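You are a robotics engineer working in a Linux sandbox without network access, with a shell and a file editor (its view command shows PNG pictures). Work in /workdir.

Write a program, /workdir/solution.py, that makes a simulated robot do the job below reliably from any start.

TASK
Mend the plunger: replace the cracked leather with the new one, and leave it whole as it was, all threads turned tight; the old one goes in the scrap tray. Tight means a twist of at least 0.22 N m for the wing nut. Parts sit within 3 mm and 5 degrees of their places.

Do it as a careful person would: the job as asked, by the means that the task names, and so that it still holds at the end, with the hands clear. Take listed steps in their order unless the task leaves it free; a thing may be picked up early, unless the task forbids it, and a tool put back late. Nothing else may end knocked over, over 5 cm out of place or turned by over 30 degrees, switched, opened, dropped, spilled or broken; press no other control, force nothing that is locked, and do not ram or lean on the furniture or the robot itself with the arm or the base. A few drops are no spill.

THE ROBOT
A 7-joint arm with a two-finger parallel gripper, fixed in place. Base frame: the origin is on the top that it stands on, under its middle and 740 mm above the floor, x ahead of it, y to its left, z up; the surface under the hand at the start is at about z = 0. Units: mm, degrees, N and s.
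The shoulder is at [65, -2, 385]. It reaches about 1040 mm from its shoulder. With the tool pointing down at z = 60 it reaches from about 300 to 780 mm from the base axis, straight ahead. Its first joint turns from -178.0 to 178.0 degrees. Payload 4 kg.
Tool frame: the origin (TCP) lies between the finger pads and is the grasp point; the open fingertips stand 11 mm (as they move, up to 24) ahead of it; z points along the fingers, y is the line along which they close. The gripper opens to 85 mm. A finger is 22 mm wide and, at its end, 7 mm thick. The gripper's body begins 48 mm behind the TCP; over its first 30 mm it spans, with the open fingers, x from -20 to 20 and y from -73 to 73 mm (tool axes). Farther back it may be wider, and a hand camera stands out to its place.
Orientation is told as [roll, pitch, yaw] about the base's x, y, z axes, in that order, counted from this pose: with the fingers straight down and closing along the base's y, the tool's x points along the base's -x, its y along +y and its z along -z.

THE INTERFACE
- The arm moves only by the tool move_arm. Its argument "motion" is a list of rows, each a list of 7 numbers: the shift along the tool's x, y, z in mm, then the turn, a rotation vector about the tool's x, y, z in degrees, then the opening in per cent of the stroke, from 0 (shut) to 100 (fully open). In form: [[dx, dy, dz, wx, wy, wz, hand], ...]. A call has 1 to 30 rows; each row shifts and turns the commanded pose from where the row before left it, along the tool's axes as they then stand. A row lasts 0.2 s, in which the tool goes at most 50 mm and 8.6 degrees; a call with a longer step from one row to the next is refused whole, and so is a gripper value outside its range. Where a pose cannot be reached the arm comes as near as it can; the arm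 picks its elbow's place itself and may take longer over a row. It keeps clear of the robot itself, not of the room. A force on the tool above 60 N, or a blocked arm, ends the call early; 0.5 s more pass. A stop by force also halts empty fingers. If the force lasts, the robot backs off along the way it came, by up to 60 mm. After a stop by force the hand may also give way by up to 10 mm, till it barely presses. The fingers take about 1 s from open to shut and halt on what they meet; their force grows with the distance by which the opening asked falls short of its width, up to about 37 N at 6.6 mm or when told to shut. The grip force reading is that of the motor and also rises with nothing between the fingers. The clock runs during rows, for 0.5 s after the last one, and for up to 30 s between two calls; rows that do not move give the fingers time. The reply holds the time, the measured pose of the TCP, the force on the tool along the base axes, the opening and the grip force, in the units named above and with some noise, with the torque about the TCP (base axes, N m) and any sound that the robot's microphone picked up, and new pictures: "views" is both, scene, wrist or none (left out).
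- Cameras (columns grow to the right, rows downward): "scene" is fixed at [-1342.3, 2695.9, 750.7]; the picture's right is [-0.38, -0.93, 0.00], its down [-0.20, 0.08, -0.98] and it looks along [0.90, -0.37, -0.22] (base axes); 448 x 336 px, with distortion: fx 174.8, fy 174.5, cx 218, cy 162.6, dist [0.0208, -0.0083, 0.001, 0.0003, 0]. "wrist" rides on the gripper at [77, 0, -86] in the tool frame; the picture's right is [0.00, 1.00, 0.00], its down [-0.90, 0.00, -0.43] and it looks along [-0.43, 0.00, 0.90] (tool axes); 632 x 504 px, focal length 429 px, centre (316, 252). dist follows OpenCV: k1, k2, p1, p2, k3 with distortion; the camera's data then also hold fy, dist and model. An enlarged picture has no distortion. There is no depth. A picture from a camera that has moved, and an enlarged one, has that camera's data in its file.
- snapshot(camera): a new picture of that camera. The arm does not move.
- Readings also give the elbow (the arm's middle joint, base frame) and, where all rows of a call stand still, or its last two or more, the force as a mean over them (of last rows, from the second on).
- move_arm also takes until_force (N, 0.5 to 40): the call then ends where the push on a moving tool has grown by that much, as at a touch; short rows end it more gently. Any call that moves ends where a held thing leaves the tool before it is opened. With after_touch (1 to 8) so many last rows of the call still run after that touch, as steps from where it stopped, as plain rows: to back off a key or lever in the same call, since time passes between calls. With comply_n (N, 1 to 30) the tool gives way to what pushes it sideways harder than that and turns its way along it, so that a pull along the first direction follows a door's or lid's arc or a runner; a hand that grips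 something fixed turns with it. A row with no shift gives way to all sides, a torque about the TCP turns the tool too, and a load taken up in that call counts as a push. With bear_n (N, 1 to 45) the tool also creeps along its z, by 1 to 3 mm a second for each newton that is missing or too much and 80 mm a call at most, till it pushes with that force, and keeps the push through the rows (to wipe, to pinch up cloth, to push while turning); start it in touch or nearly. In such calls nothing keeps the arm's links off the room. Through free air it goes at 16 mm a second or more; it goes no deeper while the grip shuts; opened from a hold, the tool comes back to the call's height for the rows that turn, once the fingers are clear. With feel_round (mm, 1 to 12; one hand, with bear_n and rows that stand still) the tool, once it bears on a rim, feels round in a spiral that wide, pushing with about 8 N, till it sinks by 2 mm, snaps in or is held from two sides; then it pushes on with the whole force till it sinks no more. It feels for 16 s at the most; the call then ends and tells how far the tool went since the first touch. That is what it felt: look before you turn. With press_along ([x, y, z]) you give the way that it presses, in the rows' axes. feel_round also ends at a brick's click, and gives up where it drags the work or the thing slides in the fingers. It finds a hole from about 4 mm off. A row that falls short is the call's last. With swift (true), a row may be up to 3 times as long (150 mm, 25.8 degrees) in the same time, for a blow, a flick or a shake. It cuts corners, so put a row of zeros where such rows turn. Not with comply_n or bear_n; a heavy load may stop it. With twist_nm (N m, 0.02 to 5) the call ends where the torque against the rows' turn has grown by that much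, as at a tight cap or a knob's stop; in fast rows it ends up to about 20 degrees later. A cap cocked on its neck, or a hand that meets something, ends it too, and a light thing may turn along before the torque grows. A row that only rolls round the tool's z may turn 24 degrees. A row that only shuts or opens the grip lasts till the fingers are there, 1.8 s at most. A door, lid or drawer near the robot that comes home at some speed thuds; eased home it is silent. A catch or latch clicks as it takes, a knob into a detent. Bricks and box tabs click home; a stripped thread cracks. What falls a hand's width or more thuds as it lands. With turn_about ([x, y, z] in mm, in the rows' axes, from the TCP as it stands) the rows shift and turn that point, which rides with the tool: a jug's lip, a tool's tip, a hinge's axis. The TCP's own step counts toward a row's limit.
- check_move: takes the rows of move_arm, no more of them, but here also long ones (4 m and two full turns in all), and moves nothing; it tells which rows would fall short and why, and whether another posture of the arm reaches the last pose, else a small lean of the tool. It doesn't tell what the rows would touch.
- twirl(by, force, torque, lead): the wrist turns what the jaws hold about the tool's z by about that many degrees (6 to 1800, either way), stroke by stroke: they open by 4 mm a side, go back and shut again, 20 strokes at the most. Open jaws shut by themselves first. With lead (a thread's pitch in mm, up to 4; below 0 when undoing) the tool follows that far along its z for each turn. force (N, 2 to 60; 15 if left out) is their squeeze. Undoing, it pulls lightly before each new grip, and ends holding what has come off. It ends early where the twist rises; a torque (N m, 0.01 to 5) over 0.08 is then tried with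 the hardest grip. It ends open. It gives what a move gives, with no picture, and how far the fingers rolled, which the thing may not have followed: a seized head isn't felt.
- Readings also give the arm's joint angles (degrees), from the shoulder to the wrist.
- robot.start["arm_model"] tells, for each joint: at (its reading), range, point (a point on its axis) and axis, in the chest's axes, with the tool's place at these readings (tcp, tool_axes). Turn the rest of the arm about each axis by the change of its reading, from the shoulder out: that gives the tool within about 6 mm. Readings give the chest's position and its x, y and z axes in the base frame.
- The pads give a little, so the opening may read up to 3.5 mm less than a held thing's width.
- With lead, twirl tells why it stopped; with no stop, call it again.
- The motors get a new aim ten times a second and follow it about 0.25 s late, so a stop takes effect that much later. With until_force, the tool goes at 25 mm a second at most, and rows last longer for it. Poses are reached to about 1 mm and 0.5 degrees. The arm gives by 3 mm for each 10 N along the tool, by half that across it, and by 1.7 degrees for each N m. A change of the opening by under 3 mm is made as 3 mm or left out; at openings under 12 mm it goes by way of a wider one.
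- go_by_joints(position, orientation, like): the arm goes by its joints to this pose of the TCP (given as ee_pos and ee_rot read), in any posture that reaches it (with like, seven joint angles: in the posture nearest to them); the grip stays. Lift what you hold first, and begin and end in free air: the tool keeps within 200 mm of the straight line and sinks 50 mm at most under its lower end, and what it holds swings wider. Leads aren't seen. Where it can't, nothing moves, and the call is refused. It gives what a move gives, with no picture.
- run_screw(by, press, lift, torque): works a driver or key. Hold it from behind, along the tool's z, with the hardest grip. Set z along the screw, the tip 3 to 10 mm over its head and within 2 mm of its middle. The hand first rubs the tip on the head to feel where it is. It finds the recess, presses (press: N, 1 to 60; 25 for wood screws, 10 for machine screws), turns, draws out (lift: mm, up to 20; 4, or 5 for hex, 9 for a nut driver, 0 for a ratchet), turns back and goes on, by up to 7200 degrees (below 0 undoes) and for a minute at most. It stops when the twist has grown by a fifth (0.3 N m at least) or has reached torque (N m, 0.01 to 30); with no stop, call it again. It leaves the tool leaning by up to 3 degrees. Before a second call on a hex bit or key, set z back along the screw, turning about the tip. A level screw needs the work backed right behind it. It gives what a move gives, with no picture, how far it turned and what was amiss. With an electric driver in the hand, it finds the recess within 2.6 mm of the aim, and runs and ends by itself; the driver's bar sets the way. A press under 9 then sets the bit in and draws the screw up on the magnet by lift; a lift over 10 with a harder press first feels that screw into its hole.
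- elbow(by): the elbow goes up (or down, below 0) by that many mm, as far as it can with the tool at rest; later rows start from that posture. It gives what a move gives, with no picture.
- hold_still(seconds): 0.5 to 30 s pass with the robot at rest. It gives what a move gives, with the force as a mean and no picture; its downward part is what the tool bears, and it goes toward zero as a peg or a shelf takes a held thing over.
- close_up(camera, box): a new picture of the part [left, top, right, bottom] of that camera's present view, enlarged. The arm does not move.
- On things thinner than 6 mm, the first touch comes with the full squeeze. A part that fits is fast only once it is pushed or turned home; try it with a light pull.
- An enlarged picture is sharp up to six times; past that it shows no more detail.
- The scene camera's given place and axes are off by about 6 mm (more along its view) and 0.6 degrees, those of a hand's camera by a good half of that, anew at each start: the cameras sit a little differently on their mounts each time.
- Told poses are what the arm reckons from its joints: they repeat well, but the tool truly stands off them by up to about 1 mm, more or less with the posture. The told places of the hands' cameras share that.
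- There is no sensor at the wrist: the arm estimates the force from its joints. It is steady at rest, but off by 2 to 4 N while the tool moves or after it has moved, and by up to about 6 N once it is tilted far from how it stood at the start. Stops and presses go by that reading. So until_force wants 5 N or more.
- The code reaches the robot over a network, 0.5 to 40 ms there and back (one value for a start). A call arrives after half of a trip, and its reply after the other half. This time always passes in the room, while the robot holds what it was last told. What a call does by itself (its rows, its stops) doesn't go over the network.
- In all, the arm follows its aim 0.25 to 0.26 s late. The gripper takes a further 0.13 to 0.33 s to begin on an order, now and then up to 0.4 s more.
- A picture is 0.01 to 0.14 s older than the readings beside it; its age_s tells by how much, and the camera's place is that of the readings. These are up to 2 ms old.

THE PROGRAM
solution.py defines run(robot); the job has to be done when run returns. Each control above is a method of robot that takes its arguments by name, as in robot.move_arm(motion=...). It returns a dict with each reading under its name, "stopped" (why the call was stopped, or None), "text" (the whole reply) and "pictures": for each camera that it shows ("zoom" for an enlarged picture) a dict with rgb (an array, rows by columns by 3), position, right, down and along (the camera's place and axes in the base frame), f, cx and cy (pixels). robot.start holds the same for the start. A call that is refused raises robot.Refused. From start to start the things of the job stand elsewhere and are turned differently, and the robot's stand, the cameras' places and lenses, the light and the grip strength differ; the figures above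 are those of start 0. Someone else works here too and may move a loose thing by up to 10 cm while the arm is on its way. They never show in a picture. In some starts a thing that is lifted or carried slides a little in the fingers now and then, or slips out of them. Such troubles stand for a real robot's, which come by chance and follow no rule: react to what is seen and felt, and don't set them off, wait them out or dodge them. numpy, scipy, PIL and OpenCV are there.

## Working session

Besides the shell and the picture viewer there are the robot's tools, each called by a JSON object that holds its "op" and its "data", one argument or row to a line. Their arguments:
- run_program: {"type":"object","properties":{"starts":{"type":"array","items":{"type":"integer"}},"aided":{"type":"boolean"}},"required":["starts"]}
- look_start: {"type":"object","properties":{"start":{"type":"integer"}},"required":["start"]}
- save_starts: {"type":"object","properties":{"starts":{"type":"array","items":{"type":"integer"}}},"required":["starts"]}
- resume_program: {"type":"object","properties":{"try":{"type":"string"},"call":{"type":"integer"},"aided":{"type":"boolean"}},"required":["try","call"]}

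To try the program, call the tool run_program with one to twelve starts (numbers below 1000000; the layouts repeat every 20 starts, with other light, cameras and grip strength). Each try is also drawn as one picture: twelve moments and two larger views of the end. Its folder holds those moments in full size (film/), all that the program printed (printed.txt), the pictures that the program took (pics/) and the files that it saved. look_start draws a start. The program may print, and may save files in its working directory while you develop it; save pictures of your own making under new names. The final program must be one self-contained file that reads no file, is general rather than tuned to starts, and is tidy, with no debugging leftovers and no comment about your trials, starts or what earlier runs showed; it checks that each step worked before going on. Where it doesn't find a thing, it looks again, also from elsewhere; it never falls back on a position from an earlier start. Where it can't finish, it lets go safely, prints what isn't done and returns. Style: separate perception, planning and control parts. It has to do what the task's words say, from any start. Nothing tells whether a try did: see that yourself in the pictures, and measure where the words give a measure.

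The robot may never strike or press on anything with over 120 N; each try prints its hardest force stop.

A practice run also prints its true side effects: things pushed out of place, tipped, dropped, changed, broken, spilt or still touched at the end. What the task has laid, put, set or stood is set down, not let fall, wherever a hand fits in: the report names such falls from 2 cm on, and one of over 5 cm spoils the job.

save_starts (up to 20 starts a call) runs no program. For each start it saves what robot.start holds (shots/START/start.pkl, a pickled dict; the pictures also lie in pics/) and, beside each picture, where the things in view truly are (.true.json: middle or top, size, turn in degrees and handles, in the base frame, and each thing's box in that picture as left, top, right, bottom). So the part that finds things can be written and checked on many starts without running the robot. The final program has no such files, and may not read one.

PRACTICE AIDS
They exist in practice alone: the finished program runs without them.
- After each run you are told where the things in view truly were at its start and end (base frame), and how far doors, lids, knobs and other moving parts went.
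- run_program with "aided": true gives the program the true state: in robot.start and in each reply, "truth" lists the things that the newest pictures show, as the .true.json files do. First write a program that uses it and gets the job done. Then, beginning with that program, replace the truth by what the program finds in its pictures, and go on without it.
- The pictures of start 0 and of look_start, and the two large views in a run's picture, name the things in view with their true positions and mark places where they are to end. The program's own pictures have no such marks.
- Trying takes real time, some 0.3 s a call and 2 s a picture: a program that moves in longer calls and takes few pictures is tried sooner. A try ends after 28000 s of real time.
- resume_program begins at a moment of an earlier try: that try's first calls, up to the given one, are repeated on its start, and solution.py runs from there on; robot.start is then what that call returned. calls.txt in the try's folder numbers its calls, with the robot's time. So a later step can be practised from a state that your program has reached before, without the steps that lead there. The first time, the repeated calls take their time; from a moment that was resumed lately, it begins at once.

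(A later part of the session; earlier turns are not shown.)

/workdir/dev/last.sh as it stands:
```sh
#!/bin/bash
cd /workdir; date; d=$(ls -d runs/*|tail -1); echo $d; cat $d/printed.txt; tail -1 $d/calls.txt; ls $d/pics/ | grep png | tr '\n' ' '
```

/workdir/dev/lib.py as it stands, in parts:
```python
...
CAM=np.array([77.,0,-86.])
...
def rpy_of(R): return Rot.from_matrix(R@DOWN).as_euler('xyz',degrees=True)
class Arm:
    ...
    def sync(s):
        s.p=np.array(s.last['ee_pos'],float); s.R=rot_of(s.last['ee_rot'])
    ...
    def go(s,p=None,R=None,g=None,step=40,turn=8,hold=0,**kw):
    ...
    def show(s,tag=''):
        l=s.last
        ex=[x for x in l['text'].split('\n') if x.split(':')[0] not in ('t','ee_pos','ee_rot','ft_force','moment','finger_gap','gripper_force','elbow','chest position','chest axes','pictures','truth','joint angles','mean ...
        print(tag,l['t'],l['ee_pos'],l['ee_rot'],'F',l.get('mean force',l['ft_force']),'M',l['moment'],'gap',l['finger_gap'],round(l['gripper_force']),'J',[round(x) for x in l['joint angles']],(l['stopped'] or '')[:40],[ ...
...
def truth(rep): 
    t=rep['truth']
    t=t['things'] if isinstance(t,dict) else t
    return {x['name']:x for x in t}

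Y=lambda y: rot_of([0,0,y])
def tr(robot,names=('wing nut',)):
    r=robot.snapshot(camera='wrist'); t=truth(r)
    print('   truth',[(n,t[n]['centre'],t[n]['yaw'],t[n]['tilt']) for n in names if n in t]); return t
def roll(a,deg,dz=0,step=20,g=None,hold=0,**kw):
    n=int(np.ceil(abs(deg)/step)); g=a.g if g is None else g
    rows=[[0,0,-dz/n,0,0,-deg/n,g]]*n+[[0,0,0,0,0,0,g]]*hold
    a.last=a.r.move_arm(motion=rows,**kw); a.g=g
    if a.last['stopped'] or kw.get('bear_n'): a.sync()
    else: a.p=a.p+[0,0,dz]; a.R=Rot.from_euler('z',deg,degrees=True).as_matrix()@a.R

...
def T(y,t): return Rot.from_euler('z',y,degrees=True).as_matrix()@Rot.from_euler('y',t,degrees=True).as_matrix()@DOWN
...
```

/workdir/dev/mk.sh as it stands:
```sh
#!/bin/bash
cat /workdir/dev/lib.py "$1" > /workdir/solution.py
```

```bash
/workdir/dev/last.sh | sed 's/J \[[^]]*\]//' | cut -c1-230
```

```text
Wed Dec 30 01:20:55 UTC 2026
runs/010_start9
  pull 411.6 [450.2, 279.2, 175.3] [0.1, -0.6, 78.2] F [2.5, -0.3, -11.1] M [0.02, 0.35, 0.16] gap 20.9 42   
   truth [('wing nut', [450.0, 280.0, 163.0], 78.0, 0)]
grip 418.8 [450.0, 280.6, 176.9] [-0.1, -0.1, -102.2] F [1.21, 0.34, 0.18] M [0.01, 0.24, -0.04] gap 20.9 42   
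turn 421.4 [450.1, 279.9, 176.2] [-0.1, 0.0, 77.6] F [-0.7, -3.1, 0.1] M [0.14, 0.22, -0.03] gap 20.9 41   
grip 429.2 [449.7, 279.2, 175.7] [0.0, 0.0, -101.8] F [-0.09, 1.46, 1.62] M [-0.12, 0.38, -0.16] gap 20.9 42   
turn 432.1 [450.2, 281.0, 174.7] [0.0, -0.4, 77.9] F [-1.8, 0.1, -0.6] M [-0.2, 0.41, 0.08] gap 20.9 42   
grip 438.4 [450.1, 280.1, 175.0] [0.0, -0.1, -101.9] F [2.82, 0.63, 0.67] M [-0.08, 0.23, -0.13] gap 20.9 42   
turn 441.0 [450.1, 280.3, 174.2] [0.0, -0.2, 77.6] F [1.0, -2.4, 0.6] M [-0.14, 0.04, -0.05] gap 20.9 42   
grip 447.5 [449.8, 280.0, 174.7] [0.3, -0.2, -102.0] F [1.3, 0.46, 0.0] M [0.03, 0.16, -0.23] gap 20.9 42   
turn 451.4 [450.3, 280.5, 173.8] [-0.3, -0.1, 78.0] F [3.0, 2.5, -0.4] M [0.0, 0.17, 0.09] gap 20.9 41   
grip 457.8 [450.0, 280.3, 174.4] [-0.1, -0.1, -102.1] F [1.64, -0.08, 0.67] M [-0.1, 0.03, -0.18] gap 20.9 42   
turn 461.7 [450.2, 280.2, 173.5] [-0.1, 0.1, 78.0] F [5.0, -0.9, 2.4] M [0.19, 0.32, -0.09] gap 20.9 41   
grip 468.1 [450.1, 280.5, 172.7] [-0.2, 0.1, -102.1] F [0.63, -0.93, 0.32] M [0.08, 0.1, -0.1] gap 20.9 42   
turn 471.1 [450.0, 279.6, 172.0] [0.0, -0.1, 77.4] F [3.1, -3.3, 1.2] M [0.02, 0.39, 0.03] gap 20.9 42   
grip 478.0 [449.8, 279.7, 171.6] [0.3, 0.1, -102.0] F [-0.08, 0.29, 2.51] M [-0.02, -0.03, -0.26] gap 20.9 42   
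turn 481.0 [450.2, 280.7, 170.7] [-0.3, -0.2, 77.9] F [1.5, -0.2, 0.6] M [0.03, -0.09, -0.12] gap 20.9 42   
grip 487.5 [450.0, 280.1, 171.5] [-0.2, -0.2, -102.1] F [0.78, 0.39, 2.12] M [-0.14, 0.14, -0.34] gap 20.9 42   
turn 490.9 [450.2, 280.0, 170.8] [0.1, -0.3, 77.6] F [-0.5, 1.6, 2.5] M [-0.26, -0.16, -0.28] gap 20.9 42   
grip 498.8 [449.7, 279.7, 171.0] [0.2, 0.2, -102.2] F [0.13, -0.14, 1.24] M [0.09, 0.41, -0.02] gap 20.9 42   
turn 501.4 [450.1, 280.4, 170.1] [-0.2, -0.3, 78.1] F [2.0, 2.9, 1.2] M [-0.28, 0.14, 0.03] gap 20.9 42   
grip 507.9 [450.1, 280.3, 169.6] [0.1, -0.3, -102.0] F [0.57, -0.33, 1.45] M [-0.15, 0.01, -0.09] gap 20.9 41   
   truth [('wing nut', [450.0, 280.0, 156.0], -99.0, 0)]
turn 513.1 [450.2, 280.0, 168.7] [0.1, 0.3, 77.6] F [4.3, -0.1, 0.8] M [-0.27, 0.29, -0.1] gap 20.9 41   
grip 519.9 [449.8, 280.1, 168.6] [-0.1, -0.2, -102.2] F [1.01, 0.22, -0.02] M [-0.06, 0.27, -0.15] gap 20.9 42   
   truth [('wing nut', [450.0, 280.0, 156.0], 81.0, 0)]
turn 524.4 [449.9, 280.8, 168.1] [0.0, 0.0, 111.8] F [-0.2, -0.7, 0.9] M [0.01, 0.07, -0.33] gap 20.4 42  stopped in row 20: the torque grew by th 
   truth [('wing nut', [450.0, 280.0, 155.0], -53.0, 0)]
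 t 525.7 [449.9, 280.9, 168.2] [-0.1, 0.0, 109.5] F [-0.55, -0.49, -0.43] M [-0.12, -0.11, 0.0] gap 20.9 42   
 t 527.0 [449.9, 280.8, 168.1] [-0.1, 0.0, 106.4] F [0.45, 0.29, 0.2] M [-0.16, 0.27, 0.05] gap 20.9 42   
 t 528.3 [450.0, 280.8, 168.1] [-0.1, 0.0, 103.3] F [0.65, -1.46, 1.53] M [0.18, 0.01, -0.12] gap 20.9 42   
   truth [('wing nut', [450.0, 280.0, 155.0], -74.0, 0)]
 t 529.6 [449.9, 281.2, 168.1] [-0.1, -0.1, 100.5] F [-0.05, -0.12, 1.4] M [-0.03, -0.07, 0.1] gap 20.9 42   
 t 531.0 [450.0, 280.8, 168.1] [0.0, -0.1, 97.3] F [0.48, 0.45, 0.72] M [-0.26, 0.14, -0.17] gap 20.9 42   
 t 532.3 [450.0, 281.1, 168.1] [-0.1, -0.1, 94.3] F [-0.42, 1.23, -0.22] M [-0.32, -0.02, 0.02] gap 20.4 42   
   truth [('wing nut', [450.0, 280.0, 155.0], -74.0, 0)]
 t 533.6 [450.1, 281.0, 168.0] [-0.1, -0.1, 91.3] F [0.2, 0.51, 0.45] M [-0.13, -0.09, -0.11] gap 20.4 42   
 t 534.9 [450.1, 280.9, 168.0] [-0.1, -0.1, 88.6] F [0.68, 0.57, 0.85] M [-0.37, 0.12, 0.06] gap 20.4 42   
 t 536.2 [450.1, 281.2, 168.0] [-0.1, -0.1, 85.8] F [0.1, 0.11, 0.72] M [-0.25, -0.03, 0.13] gap 20.9 42   
   truth [('wing nut', [450.0, 280.0, 155.0], -74.0, 0)]
 t 537.5 [450.1, 280.7, 168.0] [-0.1, -0.2, 82.9] F [1.09, 1.22, 0.22] M [-0.35, 0.13, 0.38] gap 20.9 42   
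 t 538.9 [450.2, 280.7, 167.9] [0.0, -0.2, 79.7] F [2.53, 0.38, 1.36] M [-0.12, 0.54, 0.03] gap 20.9 42   
 t 540.2 [450.2, 280.8, 167.9] [0.0, -0.2, 76.5] F [1.73, 0.19, 0.59] M [-0.34, 0.26, -0.11] gap 20.9 42   
   truth [('wing nut', [450.0, 280.0, 155.0], -74.0, 0)]
 t 541.5 [450.2, 280.6, 167.9] [0.0, -0.2, 73.6] F [1.01, 0.78, -0.04] M [-0.31, 0.33, 0.04] gap 20.9 42   
 t 542.8 [450.2, 280.4, 167.9] [0.0, -0.2, 71.0] F [1.78, 0.97, 2.05] M [-0.68, 0.0, 0.11] gap 20.9 42   
 t 544.1 [450.1, 280.3, 167.9] [0.0, -0.2, 68.7] F [0.55, -0.48, -0.23] M [-0.06, 0.22, 0.85] gap 21.1 41   
   truth [('wing nut', [450.0, 280.0, 155.0], -76.0, 0)]
 t 545.5 [450.1, 280.3, 167.9] [-0.1, -0.2, 65.8] F [1.64, -0.69, -0.22] M [-0.66, -0.14, 0.68] gap 21.1 42   
 t 546.8 [450.1, 280.3, 167.9] [-0.1, -0.1, 62.4] F [2.88, -0.76, 2.05] M [0.21, 0.32, 0.85] gap 21.1 42   
 t 548.1 [450.1, 280.3, 167.9] [-0.1, -0.1, 60.1] F [2.38, -1.5, 1.14] M [-0.16, 0.22, 1.01] gap 21.6 42   
   truth [('wing nut', [450.0, 280.0, 155.0], -84.0, 0)]
 t 549.4 [450.1, 280.3, 167.8] [-0.1, 0.0, 57.2] F [2.04, 0.21, 1.65] M [-0.73, 0.08, 0.92] gap 21.6 42   
 t 550.7 [450.1, 280.3, 167.8] [-0.1, 0.0, 54.4] F [0.66, -1.67, 1.51] M [0.58, 0.18, 1.22] gap 21.6 42   
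 t 552.0 [450.2, 280.3, 167.8] [-0.1, 0.0, 51.6] F [1.26, -1.42, 0.89] M [-0.34, -0.01, 1.23] gap 22.1 41   
   truth [('wing nut', [450.0, 280.0, 155.0], -92.0, 0)]
 t 553.4 [450.1, 280.4, 167.8] [-0.2, 0.0, 48.8] F [3.1, -2.31, 0.63] M [0.07, 0.15, 1.51] gap 22.1 42   
 t 554.7 [450.2, 280.4, 167.8] [-0.2, 0.1, 45.8] F [1.53, -1.44, 0.93] M [0.6, 0.12, 1.41] gap 22.1 42   
 t 556.0 [450.2, 280.4, 167.8] [-0.3, 0.1, 43.1] F [3.5, -2.75, 0.82] M [-0.59, 0.08, 1.35] gap 22.1 42   
   truth [('wing nut', [450.0, 280.0, 155.0], -99.0, 0)]
397 556.0 s snapshot
353_wrist.png 355_wrist.png 410_wrist.png 416_wrist.png 419_wrist.png 423_wrist.png 427_wrist.png 431_wrist.png 435_wrist.png 439_wrist.png 443_wrist.png 448_wrist.png 452_wrist.png 
```

```bash
cd /workdir; cat > dev/e9.py <<'EOF'
def run(robot):
    a=Arm(robot); a.g=0
    P=np.array([450,280,0.]); z=168.5
    roll(a,10);a.go(g=65);roll(a,200,step=23);a.sync();a.go(P+[0,0,z],Y(-110));a.go(g=0);a.show('grip')
    for k in range(36):
        roll(a,-5,hold=2);a.show(' t')
        if k%4==3: tr(robot)
EOF
dev/mk.sh dev/e9.py
```

```text
(no output)
```

{"op": "resume_program", "data": {
  "try": "runs/010_start9",
  "call": 397,
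  "aided": true
}}

```text
start 9: the program ran to its end; ended at 604 s after 50 calls; force stops 0; side effects: plunger nut is still touched; plunger cup old was dropped, not set down; picture: runs/011_start9/film.png
truly, at the start (base frame, mm): new leather middle [513.0, 434.0, 10.0], turned -55.0 degrees; brass ring middle [450.0, 280.0, 93.0], turned 180.0 degrees; valve cage middle [450.0, 280.0, 125.0], turned 180.0 degrees; wing nut middle [450.0, 280.0, 155.0], turned 180.0 degrees; cracked leather middle [450.0, 280.0, 85.0], turned 180.0 degrees; leaflet middle [480.0, 19.0, 133.0], turned 162.0 degrees
truly, at the end (base frame, mm): new leather middle [450.0, 279.0, 85.0], turned -50.0 degrees; brass ring middle [451.0, 280.0, 93.0], turned 179.0 degrees; valve cage middle [450.0, 279.0, 125.0], turned 179.0 degrees; wing nut middle [450.0, 280.0, 155.0], turned -169.0 degrees; leaflet middle [480.0, 19.0, 133.0], turned 162.0 degrees; press block middle [650.0, 480.0, 11.0], turned 168.0 degrees
[450.1, 280.4, 167.1] [-0.3, -0.1, 152.4] F [3.85, -0.5, 1.24] M [0.08, -0.53, 4.03] gap 36.5 42 J [9, 48, -44, 97, 41, 52, -98]  
 t 588.3 [450.0, 280.3, 166.9] [-0.3, 0.3, 147.9] F [4.71, -0.52, 0.76] M [0.01, -0.3, 4.24] gap 37.7 42 J [10, 48, -42, 97, 40, 51, -102]  
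 t 589.4 [449.9, 280.3, 166.8] [-0.2, 0.2, 143.1] F [4.48, -0.62, 1.91] M [0.06, -0.14, 4.35] gap 38.4 42 J [11, 47, -41, 97, 39, 50, -105]  
 t 590.5 [449.8, 280.2, 166.6] [-0.4, 0.2, 137.8] F [4.09, -1.66, 2.48] M [-0.49, 0.99, 4.28] gap 39.1 42 J [11, 47, -40, 98, 39, 50, -110]  
   truth [('wing nut', [450.0, 280.0, 155.0], -165.0, 0)]
 t 591.8 [449.6, 280.1, 166.5] [-0.4, -0.1, 133.1] F [5.58, -2.21, 1.21] M [0.27, -0.49, 4.21] gap 40.3 42 J [12, 47, -39, 98, 37, 49, -114]  
 t 592.9 [440.1, 284.9, 166.6] [-0.3, -1.1, 121.2] F [-12.65, 5.05, 0.55] M [0.56, -0.04, 0.69] gap 32.9 42 J [13, 45, -37, 99, 34, 47, -124]  
 t 594.0 [440.1, 286.4, 166.9] [-0.3, -1.3, 116.1] F [-15.2, 6.76, 0.41] M [0.32, -0.08, 0.42] gap 32.9 42 J [14, 45, -35, 99, 32, 46, -128]  
 t 595.1 [440.2, 287.9, 166.5] [-0.3, -1.1, 110.8] F [-13.69, 9.64, 1.8] M [0.17, 0.29, 0.54] gap 33.6 42 J [15, 44, -33, 98, 31, 46, -132]  
   truth [('wing nut', [450.0, 280.0, 155.0], -169.0, 0)]
 t 596.3 [440.5, 289.9, 166.7] [-0.5, -1.3, 105.6] F [-14.11, 12.75, -0.04] M [0.54, -0.26, 0.42] gap 33.1 42 J [16, 44, -33, 99, 31, 46, -138]  
 t 597.4 [447.5, 293.0, 168.8] [-0.5, -1.7, 100.2] F [-1.19, 18.49, 0.24] M [0.03, 0.22, 0.21] gap 19.2 41 J [16, 44, -32, 97, 29, 46, -141]  
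 t 598.5 [448.5, 294.2, 168.8] [0.0, -1.7, 95.5] F [0.97, 20.64, 0.08] M [0.26, 0.34, 0.26] gap 18.7 42 J [17, 44, -31, 97, 28, 46, -144]  
 t 599.6 [449.9, 296.1, 169.0] [-0.4, -2.1, 89.9] F [1.9, 23.68, -1.25] M [0.27, 0.17, -0.28] gap 16.3 42 J [18, 44, -29, 97, 26, 45, -149]  
   truth [('wing nut', [450.0, 280.0, 155.0], -169.0, 0)]
 t 600.7 [451.3, 296.9, 169.4] [-0.1, -2.2, 85.1] F [4.58, 24.07, -0.31] M [0.51, -0.08, -0.07] gap 15.1 42 J [19, 43, -28, 97, 25, 44, -152]  
 t 601.8 [452.6, 300.1, 171.2] [-0.3, -2.9, 80.2] F [7.28, 30.04, -3.12] M [0.4, 0.12, -0.15] gap 0.0 31 J [20, 43, -26, 97, 23, 43, -156]  
 t 603.0 [453.7, 300.2, 171.4] [-0.3, -3.2, 74.9] F [7.52, 29.25, -5.39] M [0.44, 0.07, -0.02] gap 0.0 32 J [20, 42, -25, 97, 22, 43, -160]  
 t 604.1 [454.7, 299.8, 171.3] [-0.1, -2.8, 70.1] F [10.72, 28.45, -4.86] M [0.55, 0.24, 0.11] gap 0.0 32 J [24, 41, -19, 97, 17, 42, -160]  
   truth [('wing nut', [450.0, 280.0, 155.0], -169.0, 0)]
```

```bash
/workdir/dev/last.sh | sed 's/J \[[^]]*\]//; s/F \[[^]]*\]//' | cut -c1-230
```

```text
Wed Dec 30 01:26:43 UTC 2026
runs/011_start9
grip 563.8 [450.1, 280.6, 168.2] [-0.2, 0.2, -110.2]  M [0.09, 0.08, 0.27] gap 20.4 41   
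 t 564.9 [450.1, 280.6, 168.2] [-0.1, 0.3, -114.8]  M [0.08, 0.09, 0.22] gap 20.4 42   
 t 566.0 [450.0, 280.4, 168.2] [-0.1, 0.3, -119.5]  M [-0.03, 0.5, 0.26] gap 20.9 42   
 t 567.1 [450.1, 280.4, 168.1] [-0.1, -0.2, -124.9]  M [-0.07, 0.59, -0.04] gap 20.9 42   
 t 568.2 [450.0, 280.3, 168.1] [-0.1, 0.2, -129.9]  M [-0.26, 0.08, -0.01] gap 20.9 42   
   truth [('wing nut', [450.0, 280.0, 155.0], -99.0, 0)]
 t 569.3 [450.0, 280.3, 168.1] [-0.1, 0.2, -134.3]  M [-0.45, 0.11, 0.49] gap 20.9 42   
 t 570.5 [449.9, 280.3, 168.1] [0.0, 0.2, -137.2]  M [-0.64, 0.29, 1.68] gap 22.1 42   
 t 571.5 [449.9, 280.3, 168.0] [0.0, 0.2, -142.2]  M [0.49, 0.15, 1.71] gap 22.1 41   
 t 572.7 [449.9, 280.4, 168.0] [0.0, 0.2, -146.7]  M [-0.55, 0.32, 1.83] gap 22.8 42   
   truth [('wing nut', [450.0, 280.0, 155.0], -108.0, 0)]
 t 573.8 [450.0, 280.4, 168.0] [0.0, 0.2, -152.0]  M [-0.33, 0.26, 2.02] gap 23.3 42   
 t 574.9 [450.1, 280.4, 167.9] [0.0, 0.2, -156.7]  M [-0.54, 0.59, 2.13] gap 24.5 41   
 t 576.0 [450.2, 280.6, 167.8] [-0.1, 0.3, -161.3]  M [-0.66, 0.31, 2.29] gap 25.9 42   
 t 577.1 [450.0, 280.2, 167.7] [-0.2, 0.4, -165.6]  M [-0.43, 0.36, 2.46] gap 27.1 42   
   truth [('wing nut', [450.0, 280.0, 155.0], -120.0, 0)]
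 t 578.2 [450.0, 280.3, 167.7] [-0.1, 0.2, -170.9]  M [-0.4, 0.4, 2.36] gap 28.1 42   
 t 579.4 [450.1, 280.3, 167.6] [-0.3, 0.1, -175.2]  M [-0.23, 0.25, 2.7] gap 29.5 42   
 t 580.5 [450.3, 280.5, 167.5] [0.0, 0.1, -179.8]  M [-0.54, 0.49, 2.94] gap 31.7 42   
 t 581.6 [450.2, 280.4, 167.5] [0.0, 0.2, 175.9]  M [0.25, -0.28, 3.19] gap 32.4 42   
   truth [('wing nut', [450.0, 280.0, 155.0], -133.0, 0)]
 t 582.7 [450.2, 280.3, 167.4] [-0.2, 0.1, 171.3]  M [0.38, -0.04, 3.51] gap 33.1 42   
 t 583.8 [450.2, 280.5, 167.3] [-0.2, 0.3, 166.6]  M [-0.45, 0.56, 3.69] gap 34.1 42   
 t 584.9 [450.2, 280.5, 167.3] [-0.1, 0.2, 161.9]  M [0.28, -0.24, 3.76] gap 34.8 41   
 t 586.0 [450.1, 280.4, 167.2] [-0.2, 0.1, 157.2]  M [0.13, -0.17, 3.82] gap 35.5 42   
   truth [('wing nut', [450.0, 280.0, 155.0], -148.0, 0)]
 t 587.2 [450.1, 280.4, 167.1] [-0.3, -0.1, 152.4]  M [0.08, -0.53, 4.03] gap 36.5 42   
 t 588.3 [450.0, 280.3, 166.9] [-0.3, 0.3, 147.9]  M [0.01, -0.3, 4.24] gap 37.7 42   
 t 589.4 [449.9, 280.3, 166.8] [-0.2, 0.2, 143.1]  M [0.06, -0.14, 4.35] gap 38.4 42   
 t 590.5 [449.8, 280.2, 166.6] [-0.4, 0.2, 137.8]  M [-0.49, 0.99, 4.28] gap 39.1 42   
   truth [('wing nut', [450.0, 280.0, 155.0], -165.0, 0)]
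 t 591.8 [449.6, 280.1, 166.5] [-0.4, -0.1, 133.1]  M [0.27, -0.49, 4.21] gap 40.3 42   
 t 592.9 [440.1, 284.9, 166.6] [-0.3, -1.1, 121.2]  M [0.56, -0.04, 0.69] gap 32.9 42   
 t 594.0 [440.1, 286.4, 166.9] [-0.3, -1.3, 116.1]  M [0.32, -0.08, 0.42] gap 32.9 42   
 t 595.1 [440.2, 287.9, 166.5] [-0.3, -1.1, 110.8]  M [0.17, 0.29, 0.54] gap 33.6 42   
   truth [('wing nut', [450.0, 280.0, 155.0], -169.0, 0)]
 t 596.3 [440.5, 289.9, 166.7] [-0.5, -1.3, 105.6]  M [0.54, -0.26, 0.42] gap 33.1 42   
 t 597.4 [447.5, 293.0, 168.8] [-0.5, -1.7, 100.2]  M [0.03, 0.22, 0.21] gap 19.2 41   
 t 598.5 [448.5, 294.2, 168.8] [0.0, -1.7, 95.5]  M [0.26, 0.34, 0.26] gap 18.7 42   
 t 599.6 [449.9, 296.1, 169.0] [-0.4, -2.1, 89.9]  M [0.27, 0.17, -0.28] gap 16.3 42   
   truth [('wing nut', [450.0, 280.0, 155.0], -169.0, 0)]
 t 600.7 [451.3, 296.9, 169.4] [-0.1, -2.2, 85.1]  M [0.51, -0.08, -0.07] gap 15.1 42   
 t 601.8 [452.6, 300.1, 171.2] [-0.3, -2.9, 80.2]  M [0.4, 0.12, -0.15] gap 0.0 31   
 t 603.0 [453.7, 300.2, 171.4] [-0.3, -3.2, 74.9]  M [0.44, 0.07, -0.02] gap 0.0 32   
 t 604.1 [454.7, 299.8, 171.3] [-0.1, -2.8, 70.1]  M [0.55, 0.24, 0.11] gap 0.0 32   
   truth [('wing nut', [450.0, 280.0, 155.0], -169.0, 0)]
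447 604.1 s snapshot
453_wrist.png 464_wrist.png 469_wrist.png 474_wrist.png 479_wrist.png 484_wrist.png 489_wrist.png 495_wrist.png 500_wrist.png 505_wrist.png 
```

```bash
cd /workdir; cat >> dev/lib.py <<'EOF'
class Kin:
    def __init__(s,start):
        m=start['arm_model']; s.at=np.array(m['at']); s.lim=np.array(m['range'])
        o=np.array(start['chest position']); C=np.array(start['chest axes']).T
        s.pt=np.array(m['point'])@C.T+o; s.ax=np.array(m['axis'])@C.T; s.ax/=np.linalg.norm(s.ax,axis=1)[:,None]
        s.p=C@np.array(m['tcp'])+o; s.R=C@Rot.from_matrix(np.array(m['tool_axes']).T).as_matrix()
    def fk(s,q):
        R=np.eye(3);t=np.zeros(3);pts=[];axs=[]
        Q=Rot.from_rotvec(s.ax*np.radians(q-s.at)[:,None]).as_matrix()
        for i in range(7):
            pts.append(R@s.pt[i]+t);axs.append(R@s.ax[i])
            t=t+R@(s.pt[i]-Q[i]@s.pt[i]);R=R@Q[i]
        return R@s.p+t,R@s.R,np.array(pts),np.array(axs)
    def ik(s,p,R,q0):
        q=np.array(q0,float)
        for it in range(80):
            pp,RR,pts,axs=s.fk(q)
            e=np.r_[(p-pp)/300,Rot.from_matrix(R@RR.T).as_rotvec()]
            J=np.vstack([np.cross(axs,pp-pts).T/300,axs.T])
            Ji=J.T@np.linalg.inv(J@J.T+1e-4*np.eye(6))
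            n=np.zeros(7);n[2]=-np.radians(q[2])*.5
            dq=np.degrees(Ji@e+((np.eye(7)-Ji@J)@n if it<60 else 0))
            dq*=min(1,15/max(abs(dq).max(),1e-9))
            q=np.clip(q+dq,s.lim[:,0]+3,s.lim[:,1]-3)
            if abs(dq).max()<.02: break
        return q,np.linalg.norm(e)<2e-3
def joints_to(a,K,p,R):
    az=np.degrees(np.arctan2(p[1],p[0]))
    q,ok=K.ik(p,R,[az,30,0,90,0,50,0])
    a.last=a.r.go_by_joints(position=list(map(float,p)),orientation=list(map(float,rpy_of(R))),like=list(map(float,q)));a.sync();a.show('joints %s %s'%(ok,q.round()))
EOF
cat > dev/e10.py <<'EOF'
def run(robot):
    a=Arm(robot);K=Kin(robot.start);seen={}
    def shot():
        r=robot.snapshot(camera='wrist');seen.update(truth(r))
    a.go([a.p[0],a.p[1],480])
    for i,az in enumerate((60,25,-10)):
        R=T(az-180,22);c=np.array([590*np.cos(np.radians(az)),590*np.sin(np.radians(az)),640])
        if i==0: joints_to(a,K,c-R@CAM,R)
        else: a.go(c-R@CAM,R,hold=1);a.show()
        shot()
    P=np.array(seen['wing nut']['centre']);P[2]=0
    az=np.degrees(np.arctan2(P[1],P[0]))
    for i,(dy,z,t) in enumerate(((0,400,20),(-90,330,0),(0,270,0),(90,330,0))):
        R=T(az-180+dy,t)
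        if i==0: joints_to(a,K,P+[0,0,z],R)
        else: a.go(P+[0,0,z],R,hold=1);a.show()
        shot()
    json.dump(seen,open('truth.json','w'))
EOF
dev/mk.sh dev/e10.py
```

```text
(no output)
```

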